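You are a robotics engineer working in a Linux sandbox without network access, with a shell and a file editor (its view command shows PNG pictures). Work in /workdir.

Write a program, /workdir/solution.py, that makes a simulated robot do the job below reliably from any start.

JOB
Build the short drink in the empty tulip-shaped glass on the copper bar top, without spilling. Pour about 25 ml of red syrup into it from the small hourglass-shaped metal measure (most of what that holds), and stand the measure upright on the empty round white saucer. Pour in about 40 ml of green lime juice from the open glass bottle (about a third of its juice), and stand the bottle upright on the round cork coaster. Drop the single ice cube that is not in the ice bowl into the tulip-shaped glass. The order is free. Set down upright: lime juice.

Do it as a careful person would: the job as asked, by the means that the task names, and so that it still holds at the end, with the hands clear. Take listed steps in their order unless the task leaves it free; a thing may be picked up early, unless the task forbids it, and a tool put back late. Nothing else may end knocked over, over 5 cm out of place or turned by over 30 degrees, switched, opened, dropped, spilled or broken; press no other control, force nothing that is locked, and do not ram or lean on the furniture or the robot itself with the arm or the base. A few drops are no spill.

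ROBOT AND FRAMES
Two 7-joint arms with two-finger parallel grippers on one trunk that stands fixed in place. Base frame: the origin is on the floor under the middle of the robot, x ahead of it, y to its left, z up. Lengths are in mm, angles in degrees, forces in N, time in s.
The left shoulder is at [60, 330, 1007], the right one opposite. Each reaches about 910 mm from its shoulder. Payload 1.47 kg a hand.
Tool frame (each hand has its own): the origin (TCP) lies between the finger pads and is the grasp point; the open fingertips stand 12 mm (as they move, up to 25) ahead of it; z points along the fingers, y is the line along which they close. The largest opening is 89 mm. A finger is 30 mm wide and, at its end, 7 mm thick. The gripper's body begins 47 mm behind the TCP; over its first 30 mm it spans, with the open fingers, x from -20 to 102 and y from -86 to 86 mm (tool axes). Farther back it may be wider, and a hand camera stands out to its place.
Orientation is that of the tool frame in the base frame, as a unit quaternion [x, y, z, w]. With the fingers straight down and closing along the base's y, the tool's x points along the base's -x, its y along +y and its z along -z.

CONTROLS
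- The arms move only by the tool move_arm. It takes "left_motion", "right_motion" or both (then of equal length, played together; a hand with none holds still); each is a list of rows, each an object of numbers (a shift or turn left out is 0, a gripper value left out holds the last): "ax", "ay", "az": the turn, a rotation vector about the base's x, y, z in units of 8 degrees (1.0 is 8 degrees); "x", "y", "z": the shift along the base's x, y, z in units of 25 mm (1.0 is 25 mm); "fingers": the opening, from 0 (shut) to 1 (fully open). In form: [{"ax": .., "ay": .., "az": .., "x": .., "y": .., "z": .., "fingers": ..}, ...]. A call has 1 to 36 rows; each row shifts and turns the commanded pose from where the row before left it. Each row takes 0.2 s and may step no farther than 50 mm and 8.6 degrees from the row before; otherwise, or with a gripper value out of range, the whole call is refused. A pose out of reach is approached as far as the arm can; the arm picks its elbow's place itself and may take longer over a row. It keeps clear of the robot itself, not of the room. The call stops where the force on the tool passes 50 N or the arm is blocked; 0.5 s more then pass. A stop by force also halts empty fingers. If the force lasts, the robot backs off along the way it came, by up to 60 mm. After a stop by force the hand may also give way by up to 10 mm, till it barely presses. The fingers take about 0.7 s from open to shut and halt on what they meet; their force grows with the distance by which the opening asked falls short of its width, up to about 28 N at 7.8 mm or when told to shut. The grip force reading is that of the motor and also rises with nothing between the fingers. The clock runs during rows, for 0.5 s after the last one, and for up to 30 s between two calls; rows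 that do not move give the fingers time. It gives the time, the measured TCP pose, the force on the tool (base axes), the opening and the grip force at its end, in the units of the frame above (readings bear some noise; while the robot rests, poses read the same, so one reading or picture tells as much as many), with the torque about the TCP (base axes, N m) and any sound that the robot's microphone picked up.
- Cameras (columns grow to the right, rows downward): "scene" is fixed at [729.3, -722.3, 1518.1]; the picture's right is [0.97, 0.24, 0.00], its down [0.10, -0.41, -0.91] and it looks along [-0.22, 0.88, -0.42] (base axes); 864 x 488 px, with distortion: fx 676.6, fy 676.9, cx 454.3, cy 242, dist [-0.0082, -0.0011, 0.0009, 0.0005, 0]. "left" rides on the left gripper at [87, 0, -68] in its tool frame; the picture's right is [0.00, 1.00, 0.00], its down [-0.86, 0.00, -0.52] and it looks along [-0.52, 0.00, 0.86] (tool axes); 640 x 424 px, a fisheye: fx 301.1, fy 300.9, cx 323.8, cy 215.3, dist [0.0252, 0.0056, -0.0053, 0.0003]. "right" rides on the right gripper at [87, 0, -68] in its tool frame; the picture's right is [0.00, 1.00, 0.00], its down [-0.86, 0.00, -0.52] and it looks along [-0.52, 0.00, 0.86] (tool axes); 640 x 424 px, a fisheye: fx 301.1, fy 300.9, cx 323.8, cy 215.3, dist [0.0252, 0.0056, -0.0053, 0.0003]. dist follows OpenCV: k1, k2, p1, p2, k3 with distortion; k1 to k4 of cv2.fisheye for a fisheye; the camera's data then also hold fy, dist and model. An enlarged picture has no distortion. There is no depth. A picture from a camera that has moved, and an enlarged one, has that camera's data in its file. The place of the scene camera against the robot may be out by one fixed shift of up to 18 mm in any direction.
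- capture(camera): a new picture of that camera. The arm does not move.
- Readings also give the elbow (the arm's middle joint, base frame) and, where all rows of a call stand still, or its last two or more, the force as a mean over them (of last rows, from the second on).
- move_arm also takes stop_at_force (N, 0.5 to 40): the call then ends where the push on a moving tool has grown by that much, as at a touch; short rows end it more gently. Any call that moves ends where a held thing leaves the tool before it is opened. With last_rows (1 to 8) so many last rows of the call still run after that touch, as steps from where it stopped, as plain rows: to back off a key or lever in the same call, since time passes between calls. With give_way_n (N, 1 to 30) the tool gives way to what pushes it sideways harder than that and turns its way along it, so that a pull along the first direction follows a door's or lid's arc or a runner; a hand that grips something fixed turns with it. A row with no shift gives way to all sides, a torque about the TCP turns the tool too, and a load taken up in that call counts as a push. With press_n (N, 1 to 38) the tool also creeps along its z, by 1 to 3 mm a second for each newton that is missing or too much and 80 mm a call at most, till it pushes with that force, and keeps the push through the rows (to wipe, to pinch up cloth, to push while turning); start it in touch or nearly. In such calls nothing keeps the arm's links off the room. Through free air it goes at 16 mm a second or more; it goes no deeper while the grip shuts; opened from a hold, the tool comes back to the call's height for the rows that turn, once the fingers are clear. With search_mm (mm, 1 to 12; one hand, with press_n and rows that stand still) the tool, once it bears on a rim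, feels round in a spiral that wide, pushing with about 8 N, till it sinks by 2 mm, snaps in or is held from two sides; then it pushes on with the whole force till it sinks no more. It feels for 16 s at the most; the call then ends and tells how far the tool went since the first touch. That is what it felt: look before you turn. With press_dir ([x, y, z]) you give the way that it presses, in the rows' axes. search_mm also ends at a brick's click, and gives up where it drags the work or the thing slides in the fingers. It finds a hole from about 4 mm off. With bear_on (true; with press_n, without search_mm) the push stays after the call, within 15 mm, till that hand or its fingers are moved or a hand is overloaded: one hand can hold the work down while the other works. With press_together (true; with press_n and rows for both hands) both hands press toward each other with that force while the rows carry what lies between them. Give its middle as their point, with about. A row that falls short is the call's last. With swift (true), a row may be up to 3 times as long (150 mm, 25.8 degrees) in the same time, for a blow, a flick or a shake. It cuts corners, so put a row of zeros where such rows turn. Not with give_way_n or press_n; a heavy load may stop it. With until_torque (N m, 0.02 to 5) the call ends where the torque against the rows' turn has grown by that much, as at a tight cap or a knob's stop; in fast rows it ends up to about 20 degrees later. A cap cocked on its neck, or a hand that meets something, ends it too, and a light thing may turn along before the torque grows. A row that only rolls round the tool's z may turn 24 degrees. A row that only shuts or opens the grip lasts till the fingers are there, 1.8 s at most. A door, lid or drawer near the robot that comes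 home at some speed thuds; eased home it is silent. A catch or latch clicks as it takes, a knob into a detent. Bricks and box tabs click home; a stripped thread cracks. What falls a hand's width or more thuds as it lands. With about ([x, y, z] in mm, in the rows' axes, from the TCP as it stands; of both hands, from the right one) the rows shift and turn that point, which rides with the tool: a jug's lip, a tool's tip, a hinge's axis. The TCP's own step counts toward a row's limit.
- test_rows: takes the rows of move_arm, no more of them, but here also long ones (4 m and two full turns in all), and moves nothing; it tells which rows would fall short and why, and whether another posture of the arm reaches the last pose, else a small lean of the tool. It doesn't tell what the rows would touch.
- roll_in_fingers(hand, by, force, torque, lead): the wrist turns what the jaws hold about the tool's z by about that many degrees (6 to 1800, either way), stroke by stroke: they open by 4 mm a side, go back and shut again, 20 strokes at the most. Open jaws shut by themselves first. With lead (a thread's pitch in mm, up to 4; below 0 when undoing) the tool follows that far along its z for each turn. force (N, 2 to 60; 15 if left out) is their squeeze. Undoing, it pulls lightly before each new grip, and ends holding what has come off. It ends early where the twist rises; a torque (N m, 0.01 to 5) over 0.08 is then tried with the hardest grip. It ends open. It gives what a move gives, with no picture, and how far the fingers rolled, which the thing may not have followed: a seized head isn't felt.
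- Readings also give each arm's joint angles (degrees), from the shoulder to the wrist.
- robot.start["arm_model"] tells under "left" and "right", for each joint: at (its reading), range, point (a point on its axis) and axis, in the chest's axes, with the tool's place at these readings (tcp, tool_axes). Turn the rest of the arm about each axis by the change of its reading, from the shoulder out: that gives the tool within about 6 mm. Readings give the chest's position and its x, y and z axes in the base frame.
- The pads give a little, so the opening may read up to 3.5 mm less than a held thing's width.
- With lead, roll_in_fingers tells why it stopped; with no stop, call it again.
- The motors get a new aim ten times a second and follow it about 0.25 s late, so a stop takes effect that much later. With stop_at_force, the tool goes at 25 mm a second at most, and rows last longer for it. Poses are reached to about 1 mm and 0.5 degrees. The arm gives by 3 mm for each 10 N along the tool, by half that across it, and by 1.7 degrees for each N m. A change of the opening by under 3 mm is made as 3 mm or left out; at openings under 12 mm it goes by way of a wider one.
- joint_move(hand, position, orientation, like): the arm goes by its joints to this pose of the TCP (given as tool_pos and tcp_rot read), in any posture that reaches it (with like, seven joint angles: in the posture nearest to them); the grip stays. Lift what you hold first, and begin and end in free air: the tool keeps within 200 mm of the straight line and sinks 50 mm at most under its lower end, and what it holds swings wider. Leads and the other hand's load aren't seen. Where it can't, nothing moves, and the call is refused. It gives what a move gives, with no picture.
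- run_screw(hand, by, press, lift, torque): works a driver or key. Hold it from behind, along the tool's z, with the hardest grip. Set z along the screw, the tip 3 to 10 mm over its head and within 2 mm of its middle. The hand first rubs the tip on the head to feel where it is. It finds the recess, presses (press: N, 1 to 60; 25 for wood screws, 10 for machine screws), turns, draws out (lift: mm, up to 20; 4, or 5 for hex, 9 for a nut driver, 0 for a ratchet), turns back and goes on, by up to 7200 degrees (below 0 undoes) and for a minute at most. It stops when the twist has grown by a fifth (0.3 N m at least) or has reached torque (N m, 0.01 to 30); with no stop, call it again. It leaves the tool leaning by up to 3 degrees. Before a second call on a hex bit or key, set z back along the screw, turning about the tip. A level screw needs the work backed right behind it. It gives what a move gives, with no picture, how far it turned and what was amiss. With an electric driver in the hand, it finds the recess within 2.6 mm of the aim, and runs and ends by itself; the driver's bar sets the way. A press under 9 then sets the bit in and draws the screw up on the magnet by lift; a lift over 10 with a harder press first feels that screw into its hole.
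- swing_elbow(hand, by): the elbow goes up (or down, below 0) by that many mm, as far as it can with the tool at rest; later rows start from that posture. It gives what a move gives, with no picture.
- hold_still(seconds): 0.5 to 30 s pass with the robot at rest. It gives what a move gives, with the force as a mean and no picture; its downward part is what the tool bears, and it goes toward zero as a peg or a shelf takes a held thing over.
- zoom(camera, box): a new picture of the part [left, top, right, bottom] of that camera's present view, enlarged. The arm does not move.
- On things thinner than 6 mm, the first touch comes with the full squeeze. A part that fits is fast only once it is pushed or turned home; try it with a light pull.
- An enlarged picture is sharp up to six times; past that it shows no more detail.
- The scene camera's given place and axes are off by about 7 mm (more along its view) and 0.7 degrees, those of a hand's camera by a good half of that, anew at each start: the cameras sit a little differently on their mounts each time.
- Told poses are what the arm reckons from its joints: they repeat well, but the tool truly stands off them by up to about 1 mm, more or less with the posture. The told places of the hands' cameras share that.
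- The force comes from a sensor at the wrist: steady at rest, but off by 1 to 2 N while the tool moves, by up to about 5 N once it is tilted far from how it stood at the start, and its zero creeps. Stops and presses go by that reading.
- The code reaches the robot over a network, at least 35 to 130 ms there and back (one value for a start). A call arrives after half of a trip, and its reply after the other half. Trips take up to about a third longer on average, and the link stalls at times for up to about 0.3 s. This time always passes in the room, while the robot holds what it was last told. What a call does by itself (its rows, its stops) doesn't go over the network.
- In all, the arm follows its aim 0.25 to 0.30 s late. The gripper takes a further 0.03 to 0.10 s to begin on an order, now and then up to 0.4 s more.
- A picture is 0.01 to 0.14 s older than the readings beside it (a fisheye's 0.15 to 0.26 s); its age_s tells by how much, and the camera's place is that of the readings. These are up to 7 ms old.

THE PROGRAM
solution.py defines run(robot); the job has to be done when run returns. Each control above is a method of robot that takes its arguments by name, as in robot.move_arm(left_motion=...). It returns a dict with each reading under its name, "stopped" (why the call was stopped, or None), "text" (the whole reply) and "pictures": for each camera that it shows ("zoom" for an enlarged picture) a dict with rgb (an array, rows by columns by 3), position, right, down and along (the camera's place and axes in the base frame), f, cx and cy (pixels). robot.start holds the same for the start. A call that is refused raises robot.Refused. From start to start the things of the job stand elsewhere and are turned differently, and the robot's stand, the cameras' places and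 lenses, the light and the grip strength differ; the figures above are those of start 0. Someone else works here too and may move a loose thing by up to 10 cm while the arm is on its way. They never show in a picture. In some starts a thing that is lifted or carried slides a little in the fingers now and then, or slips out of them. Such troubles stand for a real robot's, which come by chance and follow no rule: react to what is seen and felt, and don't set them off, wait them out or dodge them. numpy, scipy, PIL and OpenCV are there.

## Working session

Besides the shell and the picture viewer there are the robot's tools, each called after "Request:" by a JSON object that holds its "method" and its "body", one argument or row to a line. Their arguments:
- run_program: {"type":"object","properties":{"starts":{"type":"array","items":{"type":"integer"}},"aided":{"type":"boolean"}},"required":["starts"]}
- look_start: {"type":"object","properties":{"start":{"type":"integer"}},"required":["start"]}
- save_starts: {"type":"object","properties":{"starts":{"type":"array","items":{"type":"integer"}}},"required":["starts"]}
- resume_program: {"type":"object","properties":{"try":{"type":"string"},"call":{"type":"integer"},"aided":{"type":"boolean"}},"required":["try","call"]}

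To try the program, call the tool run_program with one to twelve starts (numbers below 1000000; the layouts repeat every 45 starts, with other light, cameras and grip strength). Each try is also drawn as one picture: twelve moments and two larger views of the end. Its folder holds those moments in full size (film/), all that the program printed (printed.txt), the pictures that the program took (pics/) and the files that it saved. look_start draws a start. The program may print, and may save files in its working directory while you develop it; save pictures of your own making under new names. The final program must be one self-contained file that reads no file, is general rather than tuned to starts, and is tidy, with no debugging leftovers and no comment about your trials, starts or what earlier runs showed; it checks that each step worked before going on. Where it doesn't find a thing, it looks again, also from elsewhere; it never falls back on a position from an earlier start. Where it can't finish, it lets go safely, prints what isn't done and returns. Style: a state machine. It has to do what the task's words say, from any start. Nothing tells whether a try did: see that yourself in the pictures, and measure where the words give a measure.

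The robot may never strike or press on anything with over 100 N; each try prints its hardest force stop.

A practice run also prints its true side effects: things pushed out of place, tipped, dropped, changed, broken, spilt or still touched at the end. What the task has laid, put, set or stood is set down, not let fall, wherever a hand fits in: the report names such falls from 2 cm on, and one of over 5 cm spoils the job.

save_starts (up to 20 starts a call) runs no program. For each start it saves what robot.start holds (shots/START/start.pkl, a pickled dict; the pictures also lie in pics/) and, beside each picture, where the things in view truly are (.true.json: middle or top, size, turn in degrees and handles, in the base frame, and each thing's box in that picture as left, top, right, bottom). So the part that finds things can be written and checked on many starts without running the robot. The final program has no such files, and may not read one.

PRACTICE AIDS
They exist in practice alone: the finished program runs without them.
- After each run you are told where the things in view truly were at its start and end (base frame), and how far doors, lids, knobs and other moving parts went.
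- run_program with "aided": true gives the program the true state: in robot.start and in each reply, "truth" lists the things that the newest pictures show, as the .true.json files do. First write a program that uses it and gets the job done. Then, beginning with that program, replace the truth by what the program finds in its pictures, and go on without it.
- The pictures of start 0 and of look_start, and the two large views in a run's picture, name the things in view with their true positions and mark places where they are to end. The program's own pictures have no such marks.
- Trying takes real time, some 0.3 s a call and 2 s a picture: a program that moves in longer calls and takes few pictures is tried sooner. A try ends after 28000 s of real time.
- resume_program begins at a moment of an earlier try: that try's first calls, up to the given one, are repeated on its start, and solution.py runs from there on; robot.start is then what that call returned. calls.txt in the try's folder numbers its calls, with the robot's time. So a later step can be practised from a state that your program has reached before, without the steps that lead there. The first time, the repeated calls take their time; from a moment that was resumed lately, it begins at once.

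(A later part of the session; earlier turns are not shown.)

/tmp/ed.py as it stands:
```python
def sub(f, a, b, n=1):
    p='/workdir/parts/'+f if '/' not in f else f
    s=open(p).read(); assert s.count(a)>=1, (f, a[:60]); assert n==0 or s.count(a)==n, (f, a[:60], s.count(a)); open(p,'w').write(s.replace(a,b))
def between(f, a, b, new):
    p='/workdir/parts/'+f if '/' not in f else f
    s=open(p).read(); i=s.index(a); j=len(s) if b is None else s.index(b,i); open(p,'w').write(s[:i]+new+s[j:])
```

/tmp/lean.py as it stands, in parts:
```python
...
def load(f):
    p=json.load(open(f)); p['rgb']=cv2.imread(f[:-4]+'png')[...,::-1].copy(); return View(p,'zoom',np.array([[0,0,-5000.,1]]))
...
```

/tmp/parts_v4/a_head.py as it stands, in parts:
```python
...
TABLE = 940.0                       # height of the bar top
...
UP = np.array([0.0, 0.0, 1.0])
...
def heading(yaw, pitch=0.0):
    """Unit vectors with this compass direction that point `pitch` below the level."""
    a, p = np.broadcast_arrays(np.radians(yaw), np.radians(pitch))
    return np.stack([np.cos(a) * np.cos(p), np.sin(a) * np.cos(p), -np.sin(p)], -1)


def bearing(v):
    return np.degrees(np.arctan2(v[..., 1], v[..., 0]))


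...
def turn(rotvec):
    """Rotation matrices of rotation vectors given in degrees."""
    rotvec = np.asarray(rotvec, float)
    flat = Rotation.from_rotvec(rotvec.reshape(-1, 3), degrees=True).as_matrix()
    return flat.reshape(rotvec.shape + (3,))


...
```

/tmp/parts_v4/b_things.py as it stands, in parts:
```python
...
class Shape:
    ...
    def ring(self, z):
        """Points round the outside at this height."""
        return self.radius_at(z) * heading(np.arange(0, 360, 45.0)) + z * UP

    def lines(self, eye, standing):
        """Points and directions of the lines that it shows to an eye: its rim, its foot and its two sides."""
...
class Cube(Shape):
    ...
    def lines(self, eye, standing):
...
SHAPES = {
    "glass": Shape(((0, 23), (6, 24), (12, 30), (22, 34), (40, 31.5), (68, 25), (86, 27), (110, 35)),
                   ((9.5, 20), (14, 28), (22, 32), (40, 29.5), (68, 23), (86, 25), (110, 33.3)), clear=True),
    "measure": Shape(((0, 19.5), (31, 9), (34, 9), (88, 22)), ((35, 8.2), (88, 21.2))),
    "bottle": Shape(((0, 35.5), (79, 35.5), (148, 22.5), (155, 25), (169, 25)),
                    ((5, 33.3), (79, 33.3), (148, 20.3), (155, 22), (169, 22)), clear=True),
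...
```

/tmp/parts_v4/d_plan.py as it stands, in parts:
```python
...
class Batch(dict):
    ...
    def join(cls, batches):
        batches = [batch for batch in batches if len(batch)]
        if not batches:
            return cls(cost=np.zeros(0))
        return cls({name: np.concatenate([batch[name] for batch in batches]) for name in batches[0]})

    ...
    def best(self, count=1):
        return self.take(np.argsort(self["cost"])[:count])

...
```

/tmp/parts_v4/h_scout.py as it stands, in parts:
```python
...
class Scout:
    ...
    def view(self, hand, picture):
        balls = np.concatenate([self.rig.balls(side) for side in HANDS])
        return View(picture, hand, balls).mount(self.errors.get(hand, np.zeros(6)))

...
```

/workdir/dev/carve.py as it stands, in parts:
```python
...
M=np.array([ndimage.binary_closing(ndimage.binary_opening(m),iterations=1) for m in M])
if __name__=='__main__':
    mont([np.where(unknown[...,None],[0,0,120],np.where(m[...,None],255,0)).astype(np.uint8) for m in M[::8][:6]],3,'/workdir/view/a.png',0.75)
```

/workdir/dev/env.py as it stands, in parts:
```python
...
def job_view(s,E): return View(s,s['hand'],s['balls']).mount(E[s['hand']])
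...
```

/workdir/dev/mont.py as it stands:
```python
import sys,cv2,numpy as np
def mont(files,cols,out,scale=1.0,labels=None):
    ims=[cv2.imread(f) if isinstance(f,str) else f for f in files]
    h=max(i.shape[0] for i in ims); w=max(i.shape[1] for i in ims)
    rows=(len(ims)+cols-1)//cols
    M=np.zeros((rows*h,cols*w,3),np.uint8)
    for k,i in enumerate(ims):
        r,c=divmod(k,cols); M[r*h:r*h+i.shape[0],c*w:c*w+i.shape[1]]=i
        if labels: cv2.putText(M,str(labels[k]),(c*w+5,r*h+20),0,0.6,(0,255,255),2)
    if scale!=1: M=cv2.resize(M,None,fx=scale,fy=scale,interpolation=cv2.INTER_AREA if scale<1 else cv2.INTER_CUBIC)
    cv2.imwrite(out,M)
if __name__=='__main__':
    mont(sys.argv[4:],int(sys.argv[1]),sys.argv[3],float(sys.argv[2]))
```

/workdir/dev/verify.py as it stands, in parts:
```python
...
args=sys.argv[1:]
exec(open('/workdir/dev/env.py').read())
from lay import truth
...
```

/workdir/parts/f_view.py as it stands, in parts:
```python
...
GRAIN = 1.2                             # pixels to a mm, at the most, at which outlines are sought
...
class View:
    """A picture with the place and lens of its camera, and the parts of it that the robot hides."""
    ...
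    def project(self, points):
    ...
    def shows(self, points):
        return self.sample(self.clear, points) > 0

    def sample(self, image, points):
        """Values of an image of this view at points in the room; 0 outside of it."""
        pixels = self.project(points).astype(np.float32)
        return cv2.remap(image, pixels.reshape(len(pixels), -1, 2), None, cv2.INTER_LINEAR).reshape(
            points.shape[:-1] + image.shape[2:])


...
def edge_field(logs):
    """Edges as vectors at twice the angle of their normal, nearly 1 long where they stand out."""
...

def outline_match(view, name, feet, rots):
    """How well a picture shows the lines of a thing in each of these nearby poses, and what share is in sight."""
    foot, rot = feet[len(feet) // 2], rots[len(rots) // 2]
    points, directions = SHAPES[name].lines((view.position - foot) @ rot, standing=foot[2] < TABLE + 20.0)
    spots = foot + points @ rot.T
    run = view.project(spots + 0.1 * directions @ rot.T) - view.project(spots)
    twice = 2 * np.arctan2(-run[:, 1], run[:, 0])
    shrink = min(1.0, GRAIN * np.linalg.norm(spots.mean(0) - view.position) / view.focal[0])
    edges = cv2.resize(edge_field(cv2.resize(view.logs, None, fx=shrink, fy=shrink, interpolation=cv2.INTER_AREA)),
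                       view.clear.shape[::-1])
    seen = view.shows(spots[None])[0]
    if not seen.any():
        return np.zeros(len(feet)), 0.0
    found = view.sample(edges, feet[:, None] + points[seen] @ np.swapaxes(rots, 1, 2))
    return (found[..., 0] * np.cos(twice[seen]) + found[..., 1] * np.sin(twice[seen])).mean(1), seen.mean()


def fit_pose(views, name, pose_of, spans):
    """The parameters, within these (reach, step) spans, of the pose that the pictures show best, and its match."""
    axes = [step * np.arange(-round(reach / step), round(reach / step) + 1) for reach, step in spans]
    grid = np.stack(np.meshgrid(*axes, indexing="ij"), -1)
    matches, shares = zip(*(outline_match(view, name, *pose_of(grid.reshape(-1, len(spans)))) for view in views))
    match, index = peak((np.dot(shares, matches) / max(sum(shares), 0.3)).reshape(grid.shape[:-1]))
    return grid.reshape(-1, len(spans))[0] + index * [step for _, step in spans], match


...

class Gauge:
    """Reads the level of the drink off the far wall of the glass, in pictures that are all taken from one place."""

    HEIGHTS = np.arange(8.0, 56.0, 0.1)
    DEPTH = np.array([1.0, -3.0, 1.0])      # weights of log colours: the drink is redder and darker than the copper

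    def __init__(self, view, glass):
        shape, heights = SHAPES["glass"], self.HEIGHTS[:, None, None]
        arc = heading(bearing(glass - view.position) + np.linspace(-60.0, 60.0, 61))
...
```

View /workdir/view/a.png

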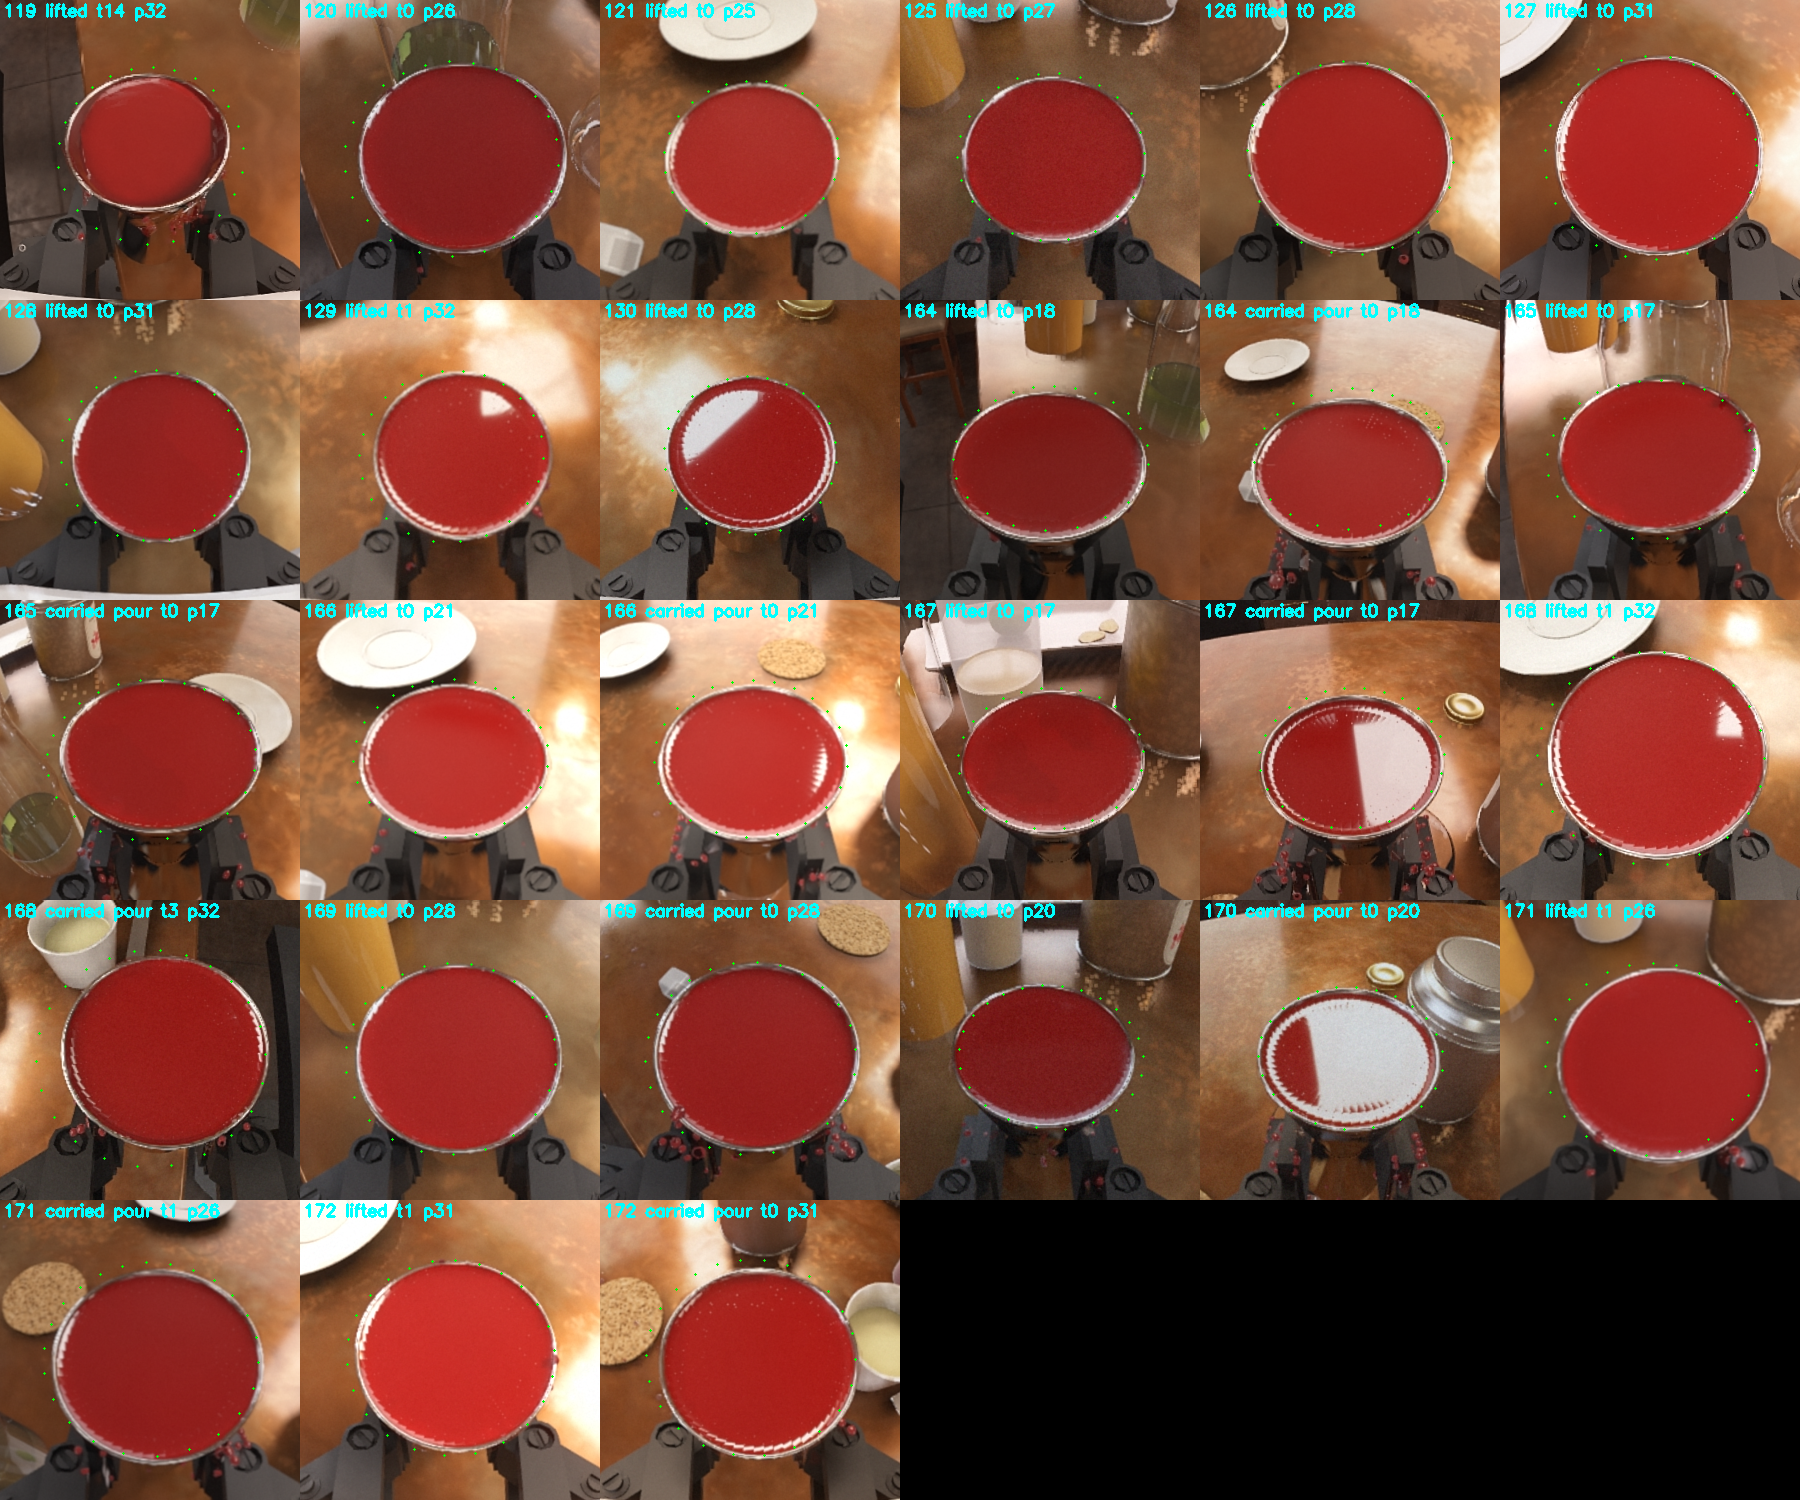

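```bash
cd /workdir && export OMP_NUM_THREADS=1 OPENBLAS_NUM_THREADS=1 && cat > /tmp/pk3.py <<'E'
exec(open('/workdir/dev/env.py').read())
import json,re
D=pickle.load(open('/tmp/peeks.pkl','rb'))
def fit_rim(view,foot,rot,grain,free=4,x0=None):
    shape=SHAPES['measure']; fw=heading(bearing(rot[:,1])+90.0); side=np.cross(UP,fw)
    ang=np.arange(0,360,4.0); ring=21.7*heading(ang); top=foot+shape.height*UP
    shrink=min(1.0,grain*np.linalg.norm(top-view.position)/view.focal[0])
    edges=cv2.resize(edge_field(cv2.resize(view.logs,None,fx=shrink,fy=shrink,interpolation=cv2.INTER_AREA)),view.rgb.shape[1::-1],interpolation=cv2.INTER_CUBIC)
    run=view.project(top+ring+0.1*heading(ang+90))-view.project(top+ring); tw=2*np.arctan2(-run[:,1],run[:,0])
    def score(X):
        pts=top+(X[:,:1]*fw+X[:,1:2]*side+X[:,2:3]*UP)[:,None]+ring@np.swapaxes(turn(X[:,3:]*side),1,2)
        f=view.sample(edges,pts); return (f[...,0]*np.cos(tw)+f[...,1]*np.sin(tw)).mean(1)
    x=np.zeros(4) if x0 is None else x0
    rng=np.random.default_rng(0); sp=np.array([5,2.5,4,3.])
    X=x+rng.normal(0,1,(6000,4))*sp
    for i in range(8):
        s=score(X); best=X[np.argsort(-s)[:40]]
        X=rng.multivariate_normal(best.mean(0),np.cov(best.T)*1.5,1200)
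    return best.mean(0),s.max()
SETS=[]
for run,P,E in D:
    L=[]
    for s in P:
        if s['state'][5:] in('lifted','carried pour'):
            p,R=s['poses'][s['hand']]; L.append((s['state'][5:12],job_view(s,E),p+R@s['hold'][2]['foot'],R,s['truth']['measure']['tilt']))
    SETS.append((run,L))
for r in ('081','082','083'):
    L=[]; tl=[int(m) for m in re.findall(r'tilt (\d+)',open(f'runs/{r}_start195/printed.txt').read())]
    for i,(f,t) in enumerate(zip(sorted(glob.glob(f'runs/{r}_start195/pics/*_zoom.json')),tl)):
        c=json.load(open(f)); c['rgb']=cv2.imread(f[:-4]+'png')[...,::-1].copy(); v=View(c,'zoom',np.zeros((0,4)))
        if i==0: loc=(np.array([613,332,965.])-v.position)@v.axes.T
        R=np.stack([v.axes[0]]*3,1); L.append((str(i),v,v.position+loc@v.axes,R,t))
    SETS.append((r,L))
pickle.dump([(r,[(a,(dict(rgb=v.rgb,position=v.position,right=v.axes[0],down=v.axes[1],along=v.axes[2],f=v.focal[0],fy=v.focal[1],cx=v.centre[0],cy=v.centre[1],dist=v.dist,model='fisheye' if v.fisheye else None)),f,R,t) for a,v,f,R,t in L]) for r,L in SETS],open('/tmp/sets.pkl','wb'))
for run,L in SETS:
    if len(L)<2 and '119' not in run: continue
    print(run)
    for tag,v,foot,R,t in L:
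        out=''
        for g in (1.2,2.5):
            t0=time.time(); x,m=fit_rim(v,foot,R,g); out+=f' | {x} m{m:.2f}'
        print('  ',tag,'tilt',t,out,'%.2fs'%(time.time()-t0))
E
python3 /tmp/pk3.py
```

```text
066_start119
   lifted tilt 14  | [ 7.8  2.2 -8.5 12.6] m0.67 | [ 7.3  1.9 -8.6 11.7] m0.67 0.13s
070_start164
   lifted tilt 0  | [-2.2  0.4 -1.6  0.8] m0.70 | [-1.7  0.6 -2.  -0.6] m0.73 0.13s
   carried tilt 0  | [ 1.4 -0.1 -5.4 -0.4] m0.71 | [-2.1  0.6 -3.2 -1.7] m0.68 0.14s
071_start165
   lifted tilt 0  | [ 2.  -2.6 -1.9  0. ] m0.72 | [ 2.  -2.1 -2.1 -0.9] m0.72 0.13s
   carried tilt 0  | [ 4.8 -1.9 -4.8 -1.7] m0.73 | [ 3.5 -2.2 -4.2 -3.2] m0.70 0.14s
   lifted tilt 0  | [ 2.6 -1.8 -0.9  2.8] m0.57 | [ 3.2 -2.1 -3.   0.4] m0.59 0.14s
   carried tilt 0  | [ 4.7 -2.6 -3.8 -4.2] m0.66 | [ 3.8 -2.6 -2.6 -1.8] m0.65 0.14s
   lifted tilt 1  | [ 4.3 -2.6 -3.  -3.5] m0.63 | [ 3.  -2.5 -1.7 -0.8] m0.67 0.13s
   carried tilt 1  | [ 3.8 -2.6 -2.1 -2. ] m0.66 | [ 3.3 -2.7 -1.5 -0.5] m0.66 0.14s
   lifted tilt 1  | [ 1.6 -1.3  0.9  3.1] m0.62 | [ 2.6 -1.6 -1.7  0.3] m0.65 0.13s
   carried tilt 0  | [ 3.7 -2.1 -4.2 -3. ] m0.63 | [ 2.5 -2.  -2.4 -0.3] m0.67 0.13s
   lifted tilt 0  | [ 2.6 -1.  -1.3  1.3] m0.64 | [ 1.5 -2.  -0.   3.3] m0.65 0.13s
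   carried tilt 0  | [ 4.1 -1.5 -3.4 -3. ] m0.64 | [ 3.5 -1.9 -2.7 -1.5] m0.67 0.13s
   lifted tilt 0  | [ 3.3 -2.3 -3.9 -2.7] m0.64 | [ 2.3 -2.2 -2.8 -0.8] m0.67 0.13s
   carried tilt 0  | [ 2.8 -2.5 -3.3 -3.5] m0.68 | [ 2.2 -2.5 -2.3 -1.3] m0.68 0.13s
071_start166
   lifted tilt 0  | [ 3.7 -1.4 -6.1  1. ] m0.68 | [ 0.3 -0.2 -2.5 -0.3] m0.71 0.13s
   carried tilt 0  | [ 3.9 -1.1 -6.7 -1. ] m0.73 | [-0.3 -0.2 -2.3  0.9] m0.72 0.13s
071_start167
   lifted tilt 0  | [ 3.3  0.4 -4.4  1.2] m0.69 | [-0.7 -0.7 -1.7 -0.2] m0.71 0.13s
   carried tilt 0  | [  4.5   0.3 -11.7 -15.3] m0.68 | [ 2.2  1.6 -6.3 -3.1] m0.66 0.13s
071_start168
   lifted tilt 1  | [ 3.4 -2.5 -5.1 -0.5] m0.65 | [ 0.8 -1.  -1.7  0.5] m0.70 0.14s
   carried tilt 3  | [ 3.8 -3.7 -4.8  9.8] m0.68 | [ 3.4 -3.6 -5.3  6. ] m0.71 0.14s
071_start169
   lifted tilt 0  | [ 1.6 -1.7 -4.4 -3.3] m0.75 | [ 1.2 -1.7 -3.7 -2.6] m0.72 0.13s
   carried tilt 0  | [ 2.7 -1.6 -5.7 -3. ] m0.73 | [ 0.9 -0.7 -1.4  3.3] m0.68 0.16s
071_start170
   lifted tilt 0  | [ 3.2  1.9 -2.8  2.6] m0.71 | [ 0.7  1.6 -1.6 -0.4] m0.73 0.15s
   carried tilt 0  | [  7.8  -0.3 -11.8  -2. ] m0.70 | [ 4.9  0.4 -7.5  1.6] m0.71 0.14s
071_start171
   lifted tilt 1  | [-0.2 -2.7 -3.8 -0.6] m0.73 | [-1.3 -2.8 -3.1 -4.7] m0.74 0.13s
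   carried tilt 1  | [ 0.5 -2.1 -5.7 -2.5] m0.72 | [-1.2 -0.7 -2.2  1.5] m0.70 0.13s
071_start172
   lifted tilt 1  | [ 2.1 -2.  -5.7 -3.5] m0.73 | [ 1.  -0.6 -1.9  1.4] m0.73 0.13s
   carried tilt 0  | [ 2.1 -1.7 -6.2  7.2] m0.73 | [-1.3 -1.9 -5.3 -5.1] m0.68 0.12s
081
   0 tilt 0  | [ 5.4 -1.4 -9.5 -3.7] m0.71 | [ 4.5 -2.3 -4.9  2.8] m0.69 0.12s
   1 tilt 0  | [ 4.6 -2.2 -6.7  0.9] m0.65 | [ 4.8 -1.9 -6.1  0.6] m0.70 0.12s
   2 tilt 0  | [ 4.8 -2.1 -7.2  0.1] m0.70 | [ 4.9 -1.8 -6.4 -0.3] m0.74 0.12s
   3 tilt 0  | [ 4.3 -1.8 -7.2 -2.8] m0.69 | [ 4.2 -1.6 -7.1 -4.4] m0.72 0.11s
   4 tilt 3  | [ 6.9 -1.5 -9.5  3.8] m0.70 | [ 6.8 -1.1 -9.3  2.6] m0.73 0.11s
   5 tilt 2  | [ 6.  -1.7 -9.6  3.2] m0.71 | [ 5.9 -1.4 -9.   2.9] m0.72 0.11s
   6 tilt 2  | [ 6.6 -1.5 -9.4  4.5] m0.72 | [ 6.5 -1.2 -9.1  3.1] m0.72 0.11s
   7 tilt 6  | [ 8.3 -1.8 -9.6  7.2] m0.69 | [ 8.6 -1.4 -9.3  6.1] m0.69 0.11s
   8 tilt 6  | [  9.4  -1.5 -10.5   7.4] m0.70 | [ 8.3 -0.5 -7.4  4.5] m0.69 0.10s
   9 tilt 8  | [ 10.5  -1.8 -10.3   9.2] m0.67 | [ 9.3 -0.9 -7.1  6.9] m0.67 0.11s
082
   0 tilt 0  | [ 5.4 -1.4 -9.5 -3.8] m0.71 | [ 4.5 -2.3 -4.9  2.8] m0.69 0.14s
   1 tilt 0  | [ 5.4 -1.9 -7.8 -1. ] m0.70 | [ 4.4 -2.3 -4.9  2.9] m0.70 0.12s
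   2 tilt 2  | [ 6.5 -1.3 -9.7  3.9] m0.64 | [ 6.1 -1.3 -8.8  2.2] m0.70 0.12s
   3 tilt 1  | [ 5.2 -2.  -7.5  4.7] m0.64 | [ 5.2 -1.6 -7.6  4.7] m0.70 0.12s
   4 tilt 4  | [ 7.7 -1.8 -9.5  5.2] m0.72 | [ 7.6 -1.5 -9.1  3.9] m0.73 0.14s
   5 tilt 4  | [ 7.6 -1.7 -9.9  6.5] m0.64 | [ 7.6 -1.6 -9.   5.3] m0.68 0.12s
   6 tilt 4  | [ 7.7 -1.8 -9.8  5. ] m0.70 | [ 7.6 -1.5 -9.1  5. ] m0.70 0.12s
   7 tilt 9  | [ 10.8  -1.7 -10.3   8.3] m0.69 | [10.9 -1.5 -9.4  6.1] m0.68 0.13s
   8 tilt 9  | [ 10.6  -1.8 -10.1  11.4] m0.68 | [ 9.7 -0.8 -7.2  8.1] m0.69 0.12s
   9 tilt 9  | [ 10.7  -1.8 -10.2  11.3] m0.68 | [ 9.7 -0.8 -7.2  8.1] m0.69 0.12s
083
   0 tilt 0  | [ 5.4 -1.4 -9.5 -3.7] m0.71 | [ 4.5 -2.3 -4.9  2.8] m0.69 0.12s
   1 tilt 0  | [ 4.6 -2.4 -5.4  3.3] m0.67 | [ 4.9 -1.9 -6.2  0.5] m0.70 0.12s
   2 tilt 0  | [ 4.6 -2.5 -5.3  3.9] m0.67 | [ 4.9 -1.9 -6.3  0.7] m0.70 0.13s
   3 tilt 3  | [  7.   -1.1 -10.7   5.6] m0.68 | [ 7.  -1.2 -9.1 -0.4] m0.66 0.13s
   4 tilt 6  | [ 8.6 -2.2 -9.9  6.1] m0.68 | [ 8.7 -1.7 -9.3  6.3] m0.70 0.13s
   5 tilt 6  | [  8.9  -1.7 -10.6   5.1] m0.70 | [ 8.5 -1.4 -9.2  6.3] m0.71 0.12s
   6 tilt 6  | [  8.8  -1.7 -10.    7.1] m0.69 | [ 7.7 -0.7 -7.1  4.8] m0.70 0.13s
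   7 tilt 6  | [  8.9  -1.6 -10.4   6.6] m0.69 | [ 8.8 -1.3 -9.1  3.2] m0.69 0.14s
   8 tilt 8  | [ 10.2  -1.7 -10.3   9.3] m0.69 | [ 9.1 -0.7 -7.2  6.7] m0.69 0.13s
   9 tilt 8  | [ 10.2  -1.7 -10.3   9.3] m0.69 | [ 9.1 -0.7 -7.2  6.7] m0.69 0.13s
```

```bash
cd /workdir && export OMP_NUM_THREADS=1 OPENBLAS_NUM_THREADS=1 && cat > /tmp/pk4.py <<'E'
exec(open('/workdir/dev/env.py').read())
SETS=[(r,[(a,View(c,'zoom',np.zeros((0,4))),f,R,t) for a,c,f,R,t in L]) for r,L in pickle.load(open('/tmp/sets.pkl','rb'))]
def fit_rim(view,foot,rot,grain,lam,outs,x0=None,sp=(5,2.5,4,3.)):
    shape=SHAPES['measure']; fw=heading(bearing(rot[:,1])+90.0); side=np.cross(UP,fw)
    ang=np.arange(0,360,4.0); top=foot+shape.height*UP; ring=22*heading(ang)
    shrink=min(1.0,grain*np.linalg.norm(top-view.position)/view.focal[0])
    edges=cv2.resize(edge_field(cv2.resize(view.logs,None,fx=shrink,fy=shrink,interpolation=cv2.INTER_AREA)),view.rgb.shape[1::-1],interpolation=cv2.INTER_CUBIC)
    run=view.project(top+ring+0.1*heading(ang+90))-view.project(top+ring); tw=2*np.arctan2(-run[:,1],run[:,0])
    def pts(X,r): return top+(X[:,:1]*fw+X[:,1:2]*side+X[:,2:3]*UP)[:,None]+r*heading(ang)@np.swapaxes(turn(X[:,3:]*side),1,2)
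    def e(X,r):
        f=view.sample(edges,pts(X,r)); return (f[...,0]*np.cos(tw)+f[...,1]*np.sin(tw))
    def score(X): return e(X,22).mean(1)-lam*np.mean([np.maximum(e(X,22+o),0).mean(1) for o in outs],0)
    x=np.zeros(4) if x0 is None else x0
    rng=np.random.default_rng(0)
    X=x+rng.normal(0,1,(6000,4))*sp
    for i in range(8):
        s=score(X); best=X[np.argsort(-s)[:40]]
        X=rng.multivariate_normal(best.mean(0),np.cov(best.T)*1.5,1000)
    x=best.mean(0)
    return x,s.max(),view.project(pts(x[None],22))[0]
if __name__=='__main__':
  for cfg in ((3.5,1.0,(0.8,1.6)),(3.5,0.7,(1.0,)),(2.5,1.0,(1.2,2.0))):
    errs=[]; print(cfg)
    for run,L in SETS:
        R_=[fit_rim(v,f,R,*cfg) for a,v,f,R,t in L]
        e=[r[0][3]-l[4] for r,l in zip(R_,L)]; errs+=e
        if cfg[0]==3.5 and cfg[1]==1: print('  ',run,' '.join(f'{l[4]}:{r[0]}' for r,l in zip(R_,L)))
    errs=np.array(errs); print('   mean %.2f sd %.2f max %.1f'%(errs.mean(),errs.std(),np.abs(errs-errs.mean()).max()))
E
python3 /tmp/pk4.py
```

```text
(3.5, 1.0, (0.8, 1.6))
   066_start119 14:[ 6.8  1.1 -7.1 12.7]
   066_start120 0:[ 0.5 -2.3 -0.8 -0.4]
   066_start121 0:[-0.6 -0.1 -0.4 -1.7]
   066_start125 0:[-0.4 -0.8 -1.  -0.7]
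   066_start126 0:[ 0.4  0.5 -1.6 -5. ]
   066_start127 0:[ 0.4 -1.4 -1.9 -6.5]
   066_start128 0:[-0.4 -2.4 -0.7  1.7]
   066_start129 1:[ 0.7 -2.3 -2.5 -4. ]
   066_start130 0:[ 1.1 -0.4 -1.8 -1.4]
   070_start164 0:[-2.   0.8 -0.7  0.1] 0:[-2.2  1.  -2.5 -2.3]
   071_start165 0:[ 1.3 -1.6 -0.4  0.9] 0:[ 1.8 -1.9 -0.9 -1. ] 0:[ 1.5 -2.2 -0.5 -0.6] 0:[ 2.  -2.6 -0.6 -0.8] 1:[ 0.8 -2.4  0.8  0.1] 1:[ 1.4 -2.4  0.2 -0.1] 1:[ 0.8 -1.4  0.5  0. ] 0:[ 1.  -1.6 -0.8 -1.5] 0:[ 1.2 -1.8 -0.6 -0.2] 0:[ 1.8 -1.8 -0.5 -0.5] 0:[ 0.7 -2.  -0.6 -0.1] 0:[ 0.4 -2.4 -0.2 -0.1]
   071_start166 0:[ 0.9 -0.2 -2.9 -2.5] 0:[ 0.1 -0.1 -2.7  0. ]
   071_start167 0:[-0.3 -0.6 -1.8 -0.9] 0:[-1.2 -0.4 -2.3 -2.2]
   071_start168 1:[ 0.7 -1.1 -2.3 -4.6] 3:[ 3.  -3.6 -5.9 -0.8]
   071_start169 0:[ 0.2 -1.6 -1.   1.4] 0:[ 0.6 -1.2 -0.6 -1.7]
   071_start170 0:[ 1.   1.5 -1.5 -0.5] 0:[-0.   0.7 -0.4 -1.4]
   071_start171 1:[-1.3 -2.7 -0.3 -1.4] 1:[-1.3 -0.8 -2.4 -6.1]
   071_start172 1:[ 0.5 -0.8 -2.5 -6.7] 0:[-0.8 -1.8 -2.5 -0.1]
   081 0:[ 4.1 -1.7 -4.  -1.5] 0:[ 4.1 -1.7 -4.  -1.5] 0:[ 4.  -1.6 -4.2 -1.7] 0:[ 4.  -1.5 -4.2 -1.4] 3:[ 5.7 -1.  -6.4  1.8] 2:[ 5.1 -1.2 -6.3  1.1] 2:[ 5.4 -1.1 -6.2  1.6] 6:[ 7.3 -1.4 -6.2  5. ] 6:[ 8.  -1.2 -6.2  5.3] 8:[ 9.1 -1.4 -6.2  7.5]
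   082 0:[ 4.1 -1.7 -4.  -1.5] 0:[ 4.3 -2.2 -5.5 -4.7] 2:[ 5.1 -1.1 -6.3  1. ] 1:[ 4.5 -1.3 -6.1  0.7] 4:[ 6.7 -1.3 -6.5  3.2] 4:[ 6.7 -1.2 -6.5  3.3] 4:[ 6.7 -1.2 -6.4  3.5] 9:[ 9.6 -1.4 -6.6  7.8] 9:[ 9.5 -1.3 -6.3  8. ] 9:[ 9.5 -1.3 -6.3  8. ]
   083 0:[ 4.1 -1.7 -4.  -1.5] 0:[ 4.1 -1.6 -4.2 -1.8] 0:[ 4.1 -1.7 -4.  -1.4] 3:[ 6.  -0.7 -7.7 -0.5] 6:[ 7.4 -1.6 -6.4  4.7] 6:[ 7.5 -1.2 -6.2  5.1] 6:[ 7.6 -1.2 -6.3  5. ] 6:[ 7.6 -1.2 -6.3  5. ] 8:[ 8.9 -1.2 -6.4  6.7] 8:[ 8.9 -1.2 -6.4  6.8]
   mean -1.53 sd 1.78 max 6.2
(3.5, 0.7, (1.0,))
   mean -1.33 sd 1.87 max 6.3
(2.5, 1.0, (1.2, 2.0))
   mean -1.88 sd 1.72 max 7.4
```

```bash
cd /workdir && export OMP_NUM_THREADS=1 OPENBLAS_NUM_THREADS=1 && cat > /tmp/pk5.py <<'E'
exec(open('/workdir/dev/env.py').read())
SETS=[(r,[(a,View(c,'zoom',np.zeros((0,4))),f,R,t) for a,c,f,R,t in L]) for r,L in pickle.load(open('/tmp/sets.pkl','rb'))]
def fit_rim(view,foot,rot,grain,lam,outs,ref=None):
    shape=SHAPES['measure']; fw=heading(bearing(rot[:,1])+90.0); side=np.cross(UP,fw)
    ang=np.arange(0,360,4.0); top=foot+shape.height*UP; ring=22*heading(ang)
    shrink=min(1.0,grain*np.linalg.norm(top-view.position)/view.focal[0])
    edges=cv2.resize(edge_field(cv2.resize(view.logs,None,fx=shrink,fy=shrink,interpolation=cv2.INTER_AREA)),view.rgb.shape[1::-1],interpolation=cv2.INTER_CUBIC)
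    run=view.project(top+ring+0.1*heading(ang+90))-view.project(top+ring); tw=2*np.arctan2(-run[:,1],run[:,0])
    def lean(X): return 0*X[:,:1] if ref is None else (X[:,:1]-ref[0])/0.62
    def pts(X,r): return top+(X[:,:1]*fw+X[:,1:2]*side+X[:,2:3]*UP)[:,None]+r*heading(ang)@np.swapaxes(turn(lean(X)*side),1,2)
    def e(X,r):
        f=view.sample(edges,pts(X,r)); return (f[...,0]*np.cos(tw)+f[...,1]*np.sin(tw))
    def score(X): return e(X,22).mean(1)-lam*np.mean([np.maximum(e(X,22+o),0).mean(1) for o in outs],0)
    x=np.zeros(3) if ref is None else ref
    rng=np.random.default_rng(0)
    X=x+rng.normal(0,1,(5000,3))*(4,2,4)
    for i in range(6):
        s=score(X); best=X[np.argsort(-s)[:30]]
        X=rng.multivariate_normal(best.mean(0),np.cov(best.T)*1.5,600)
    x=best.mean(0)
    return x,s.max(),float(lean(x[None])[0,0])
if __name__=='__main__':
  for cfg in ((3.5,1.0,(0.8,1.6)),(3.5,1.5,(0.8,1.6)),(3.5,0.7,(1.0,)),(2.5,1.0,(1.2,2.0))):
    errs=[]; print(cfg)
    for run,L in SETS:
        if len(L)<2: continue
        out=''
        for a,v,f,R,t in L:
            if a in('lifted','0'): ref,m,_=fit_rim(v,f,R,*cfg); t0=t; out+=f' || {ref} m{m:.2f}'; continue
            x,m,l=fit_rim(v,f,R,*cfg,ref); errs.append(l-(t-t0)*(t>1)); out+=f' t{t}:{l:.1f} dz{x[2]-ref[2]:.1f} m{m:.2f}'
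        if cfg[0]==3.5 and cfg[1]==1: print('  ',run,out)
    errs=np.array(errs); print('   mean %.2f sd %.2f max %.1f'%(errs.mean(),errs.std(),np.abs(errs).max()))
E
python3 /tmp/pk5.py
```

```text
(3.5, 1.0, (0.8, 1.6))
   070_start164  || [-2.   0.8 -0.8] m0.49 t0:-1.2 dz-0.9 m0.38
   071_start165  || [ 1.4 -1.6 -0.6] m0.44 t0:0.1 dz0.0 m0.40 || [ 1.4 -2.2 -0.3] m0.44 t0:0.6 dz0.1 m0.47 || [ 0.8 -2.4  0.7] m0.46 t1:0.6 dz-0.3 m0.43 || [ 0.8 -1.4  0.5] m0.48 t0:-0.2 dz-0.8 m0.42 || [ 1.2 -1.9 -0.5] m0.51 t0:0.7 dz0.3 m0.47 || [ 0.7 -2.  -0.6] m0.45 t0:-0.4 dz0.3 m0.50
   071_start166  || [ 0.6 -0.2 -2.2] m0.45 t0:-0.6 dz-0.7 m0.48
   071_start167  || [-0.6 -0.6 -1.5] m0.43 t0:-1.5 dz-0.4 m0.39
   071_start168  || [ 1.1 -1.1 -1.8] m0.49 t3:3.1 dz-2.6 m0.43
   071_start169  || [ 0.2 -1.6 -1.4] m0.48 t0:0.6 dz1.3 m0.43
   071_start170  || [ 0.9  1.5 -1.2] m0.43 t0:-1.4 dz0.8 m0.43
   071_start171  || [-1.2 -2.8  0. ] m0.48 t1:-0.4 dz-0.5 m0.43
   071_start172  || [ 0.7 -1.2 -0.6] m0.46 t0:-2.6 dz-2.3 m0.45
   081  || [ 4.  -1.7 -3.6] m0.51 t0:-0.1 dz-0.1 m0.51 t0:-0.1 dz-0.1 m0.50 t0:-0.2 dz-0.3 m0.52 t3:2.6 dz-2.6 m0.50 t2:1.6 dz-2.6 m0.51 t2:2.1 dz-2.5 m0.52 t6:5.2 dz-2.6 m0.48 t6:6.2 dz-2.3 m0.50 t8:8.1 dz-2.4 m0.48
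   082  || [ 4.  -1.7 -3.6] m0.51 t0:-0.1 dz-0.0 m0.46 t2:1.7 dz-2.5 m0.50 t1:0.8 dz-2.5 m0.50 t4:4.2 dz-2.6 m0.49 t4:4.2 dz-2.6 m0.48 t4:4.2 dz-2.6 m0.49 t9:8.6 dz-2.6 m0.47 t9:8.6 dz-2.5 m0.48 t9:8.6 dz-2.5 m0.48
   083  || [ 4.  -1.7 -3.6] m0.51 t0:-0.0 dz-0.1 m0.50 t0:-0.0 dz-0.0 m0.52 t3:2.4 dz-2.5 m0.47 t6:5.3 dz-2.5 m0.50 t6:5.5 dz-2.5 m0.53 t6:5.5 dz-2.5 m0.51 t6:5.6 dz-2.5 m0.47 t8:7.6 dz-2.4 m0.48 t8:7.7 dz-2.4 m0.48
   mean -0.24 sd 0.66 max 2.6
(3.5, 1.5, (0.8, 1.6))
   mean -0.22 sd 0.63 max 2.6
(3.5, 0.7, (1.0,))
   mean -0.24 sd 0.65 max 2.7
(2.5, 1.0, (1.2, 2.0))
   mean -0.08 sd 0.70 max 3.0
```

```bash
cd /workdir && cat /tmp/ed.py; python3 -c "import scipy;print(scipy.__version__)"; sed -n 150,225p parts/c_arm.py; cat /tmp/sm.py
```

```text
def sub(f, a, b, n=1):
    p='/workdir/parts/'+f if '/' not in f else f
    s=open(p).read(); assert s.count(a)>=1, (f, a[:60]); assert n==0 or s.count(a)==n, (f, a[:60], s.count(a)); open(p,'w').write(s.replace(a,b))
def between(f, a, b, new):
    p='/workdir/parts/'+f if '/' not in f else f
    s=open(p).read(); i=s.index(a); j=len(s) if b is None else s.index(b,i); open(p,'w').write(s[:i]+new+s[j:])
1.16.1

    def outline(self, q):
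        """Fewer, larger balls (x, y, z, radius) that cover the arm in these postures."""
        centres, radii, tcp, tool = self.body(q, MAX_OPENING)
        count = len(self.LINKS) + 3
        centres = np.concatenate([centres[..., :count, :], (tcp - 45 * tool[..., 2])[..., None, :]], -2)
        sizes = np.broadcast_to(np.r_[radii[:count], 85.0], centres.shape[:-1])
        return np.concatenate([centres, sizes[..., None]], -1)


@dataclass(frozen=True)
class Room:
    """What stands in the way of an arm."""
    field: np.ndarray           # distances to the clutter, on a grid
    things: dict                # the things of the job: where their feet are
    cube_yaw: float = 0.0
    other: np.ndarray = None    # the outline of the other arm

    CELL, FAR = 4.0, 110.0
    LOW, HIGH = np.array([200.0, -800.0, TABLE]), np.array([1120.0, 820.0, TABLE + 340])
    GRID = [np.arange(low, high, 4.0, dtype=np.float32) for low, high in zip(LOW, HIGH)]

    @classmethod
    def field_of(cls, heights):
        """Distances to a height map that is laid on the grid."""
        field = np.full([len(axis) for axis in cls.GRID], cls.FAR, np.float32)
        for top in np.arange(10.0, heights.max() + 10, 10.0):
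            aside = cv2.distanceTransform((heights <= top - 10).astype(np.uint8), cv2.DIST_L2, 5) * cls.CELL
            above = np.maximum(cls.GRID[2] - TABLE - top, 0).astype(np.float32)
            np.minimum(field, np.sqrt(np.minimum(aside, cls.FAR)[..., None] ** 2 + above ** 2), out=field)
        return field

    def without(self, *names):
        return replace(self, things={name: foot for name, foot in self.things.items() if name not in names})

    def eased(self, by):
        """The room with so much less margin on the clutter that stands close by the things of the job."""
        x, y, z = np.meshgrid(*self.GRID, indexing="ij", sparse=True)
        near = np.any([(x - a) ** 2 + (y - b) ** 2 + (z - c) ** 2 < 160.0 ** 2 for a, b, c in self.things.values()], 0)
        return replace(self, field=self.field + np.float32(by) * (near & (self.field > 0)))

    def distance(self, points):
        nearest = np.full(points.shape[:-1], self.FAR, np.float32)
        low = (points[..., 2] < TABLE + 300) & (points[..., 0] > self.LOW[0])
        points = points[low].astype(np.float32)
        index = np.clip(((points - self.LOW) / self.CELL + 0.5).astype(np.int32), 0, np.array(self.field.shape) - 1)
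        found = self.field[tuple(index.T)]
        for name, foot in self.things.items():
            found = np.minimum(found, SHAPES[name].distance(foot, points))
        nearest[low] = found
        return nearest

    def spare(self, arm, q, opening, load=None):
        """The least spare room of each posture; `load` are held points in the tool frame."""
        centres, radii, tcp, tool = arm.body(q, opening)
        link = np.arange(len(radii)) < len(arm.LINKS)
        x, y, z = np.moveaxis(centres, -1, 0)
        clutter = self.distance(centres) - radii - np.where(link, 8.0, 4.0)
        table = np.hypot(np.maximum(TABLE_FRONT - x, 0), np.maximum(z - TABLE, 0)) - radii
        post = np.minimum(np.minimum(np.hypot(x, y) - 70.0, z - 800.0), x + 165.0) - radii      # and the space behind
        x, y, z, outer = x[..., arm.OUTER], y[..., arm.OUTER], z[..., arm.OUTER], radii[arm.OUTER]
        stands = np.sqrt((x - 60.0) ** 2 + (np.abs(y) - 330.0) ** 2 + np.maximum(z - 1060.0, 0) ** 2) - 120.0 - outer
        fold = np.linalg.norm(centres[..., arm.OUTER, None, :] - centres[..., None, arm.UPPER, :], axis=-1)
        fold = (fold - radii[arm.UPPER]).min(-1) - outer - 8.0
        table = np.where(link, table - 8.0, 6.0 * (table - 2.0))
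        spare = np.min([gaps.min(-1) for gaps in (clutter, table, post, stands, fold)], 0)
        if load is not None:
            spare = np.minimum(spare, self.distance(tcp[..., None, :] + load @ np.swapaxes(tool, -1, -2)).min(-1) - 3.0)
        if self.other is not None:
            theirs = self.other.reshape(-1, 4)
            for ball in np.moveaxis(arm.outline(q), -2, 0):
                apart = (cdist(ball[..., :3].reshape(-1, 3), theirs[:, :3]) - theirs[:, 3]).min(1)
                spare = np.minimum(spare, apart.reshape(spare.shape) - ball[..., 3] - 25.0)
        return spare


import sys,glob,re
for d in sorted(glob.glob(f'/workdir/runs/{sys.argv[1]}_*'),key=lambda d:int(d.split('start')[1])):
    L=open(d+'/log.txt').read().split('\n'); print('==',d.split('start')[1],L[-2][:5],'s')
    rises=[]; 
    for l in L:
        if re.search('plan |TROUBLE|MOVED|drift|step |cube share|Trace|Error|refused',l): print('  ',l[:190])
        m=re.search(r'level (\S+) -> (\S+), poured (\S+)',l)
        if m: rises.append(m.group(3) if m.group(1)!='0.0' else '['+m.group(3)+']')
    j=[float(r) for r in rises if r[0]!='[']
    print('   rises',*rises,'| elev',*[l.split('elev')[1].split()[0]+'/'+l.split()[-1] for l in L if ' watch ' in l],'| sunk',*[l.split('sunk')[1] for l in L if '  sunk' in l],'| top',*[l.split('changed')[1][:5] for l in L if 'top changed' in l],'| min match',min([float(re.search(r'match (\S+)',l).group(1)) for l in L if 'confirm' in l] or [0]),
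      '| tilt',*[l.split('tilt')[1].split()[0] for l in L if 'in hand' in l and 'tilt' in l])
```

```bash
cd /workdir && export OMP_NUM_THREADS=1 OPENBLAS_NUM_THREADS=1 && cat > /tmp/e5.py <<'E'
exec(open('/tmp/ed.py').read())
between('f_view.py','def outline_match(','def fit_pose(','''def line_reader(view, spots, directions, grain):
    """A function that tells how strongly the picture shows the lines through these spots, moved to places nearby."""
    run = view.project(spots + 0.1 * directions) - view.project(spots)
    twice = 2 * np.arctan2(-run[:, 1], run[:, 0])
    shrink = min(1.0, grain * np.linalg.norm(spots.mean(0) - view.position) / view.focal[0])
    edges = cv2.resize(edge_field(cv2.resize(view.logs, None, fx=shrink, fy=shrink, interpolation=cv2.INTER_AREA)),
                       view.rgb.shape[1::-1])
    return lambda places: (view.sample(edges, places) * np.c_[np.cos(twice), np.sin(twice)]).sum(-1)


def outline_match(view, name, feet, rots):
    """How well a picture shows the lines of a thing in each of these nearby poses, and what share is in sight."""
    foot, rot = feet[len(feet) // 2], rots[len(rots) // 2]
    points, directions = SHAPES[name].lines((view.position - foot) @ rot, standing=foot[2] < TABLE + 20.0)
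    seen = view.shows(foot + points[None] @ rot.T)[0]
    if not seen.any():
        return np.zeros(len(feet)), 0.0
    strengths = line_reader(view, foot + points @ rot.T, directions @ rot.T, GRAIN)
    return strengths(feet[:, None] + points @ np.swapaxes(rots, 1, 2))[:, seen].mean(1), seen.mean()


''')
sub('f_view.py','''class Gauge:''','''def fit_rim(view, middle, frame, swing):
    """How far the rim of the held measure lies off this middle: ahead, aside and up in this frame; None if unseen.

    It leans by `swing` degrees for each mm ahead. The outermost edge counts, as the syrup glints just within it.
    """
    radius, outward = SHAPES["measure"].rim, heading(np.arange(0.0, 360.0, 4.0))
    strengths = line_reader(view, middle + radius * outward @ frame.T, np.cross(UP, outward) @ frame.T, 3 * GRAIN)

    def misfit(offsets):
        spokes = outward @ np.swapaxes(frame @ turn(swing * offsets.T[:, :1] * [0.0, 1.0, 0.0]), 1, 2)
        middles = middle + offsets.T[:, None] @ frame.T
        on_rim, *beyond = (strengths(middles + (radius + out) * spokes) for out in (0.0, 0.8, 1.6))
        return (np.maximum(beyond, 0).mean(0) - on_rim).mean(1)

    fit = optimize.differential_evolution(misfit, [(-6, 12), (-5, 5), (-9, 5)], "rand1bin", maxiter=50, popsize=60,
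                                          polish=False, seed=0, vectorized=True, updating="deferred")
    return fit.x if fit.fun < -0.25 else None


class Gauge:''')
E
python3 /tmp/e5.py && cat > /tmp/pk6.py <<'E'
exec(open('/workdir/dev/env.py').read())
SETS=[(r,[(a,View(c,'zoom',np.zeros((0,4))),f,R,t) for a,c,f,R,t in L]) for r,L in pickle.load(open('/tmp/sets.pkl','rb'))]
_de=optimize.differential_evolution; F=[0,0]
def de(*a,**k):
    r=_de(*a,**k); F[0]=-r.fun; F[1]=r.nit; return r
optimize.differential_evolution=de
errs=[]; T=[]
for run,L in SETS:
    out=''
    for a,v,f,R,t in L:
        fw=heading(bearing(R[:,1])+90.0); frame=np.stack([fw,np.cross(UP,fw),UP],1); t0=time.time()
        if a in('lifted','0'): ref=fit_rim(v,f+88*UP,frame,1.6*('119' in run)); tt=t; out+=f' || {ref} m{F[0]:.2f} n{F[1]}'; continue
        x=fit_rim(v,f+88*UP+frame@ref,frame,1.6); l=x[0]*1.6; errs.append(l-(t-tt)*(t>1)); out+=f' t{t}:{l:.1f} dz{x[2]:.1f} m{F[0]:.2f}'; T.append(time.time()-t0)
    print('  ',run,out)
errs=np.array(errs); print('   mean %.2f sd %.2f max %.1f'%(errs.mean(),errs.std(),np.abs(errs).max()),np.mean(T))
E
python3 /tmp/pk6.py
```

```text
Traceback (most recent call last):
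TypeError: fit_rim.<locals>.misfit() takes 1 positional argument but 9 were given

The above exception was the direct cause of the following exception:

Traceback (most recent call last):
TypeError: The map-like callable must be of the form f(func, iterable)

The above exception was the direct cause of the following exception:

Traceback (most recent call last):
  File "/tmp/pk6.py", line 12, in <module>
    if a in('lifted','0'): ref=fit_rim(v,f+88*UP,frame,1.6*('119' in run)); tt=t; out+=f' || {ref} m{F[0]:.2f} n{F[1]}'; continue
                               ~~~~~~~^^^^^^^^^^^^^^^^^^^^^^^^^^^^^^^^^^^^
  File "/workdir/parts/f_view.py", line 222, in fit_rim
    fit = optimize.differential_evolution(misfit, [(-6, 12), (-5, 5), (-9, 5)], "rand1bin", maxiter=50, popsize=60,
  File "/tmp/pk6.py", line 5, in de
    r=_de(*a,**k); F[0]=-r.fun; F[1]=r.nit; return r
RuntimeError: The map-like callable must be of the form f(func, iterable), returning a sequence of numbers the same length as 'iterable'
```

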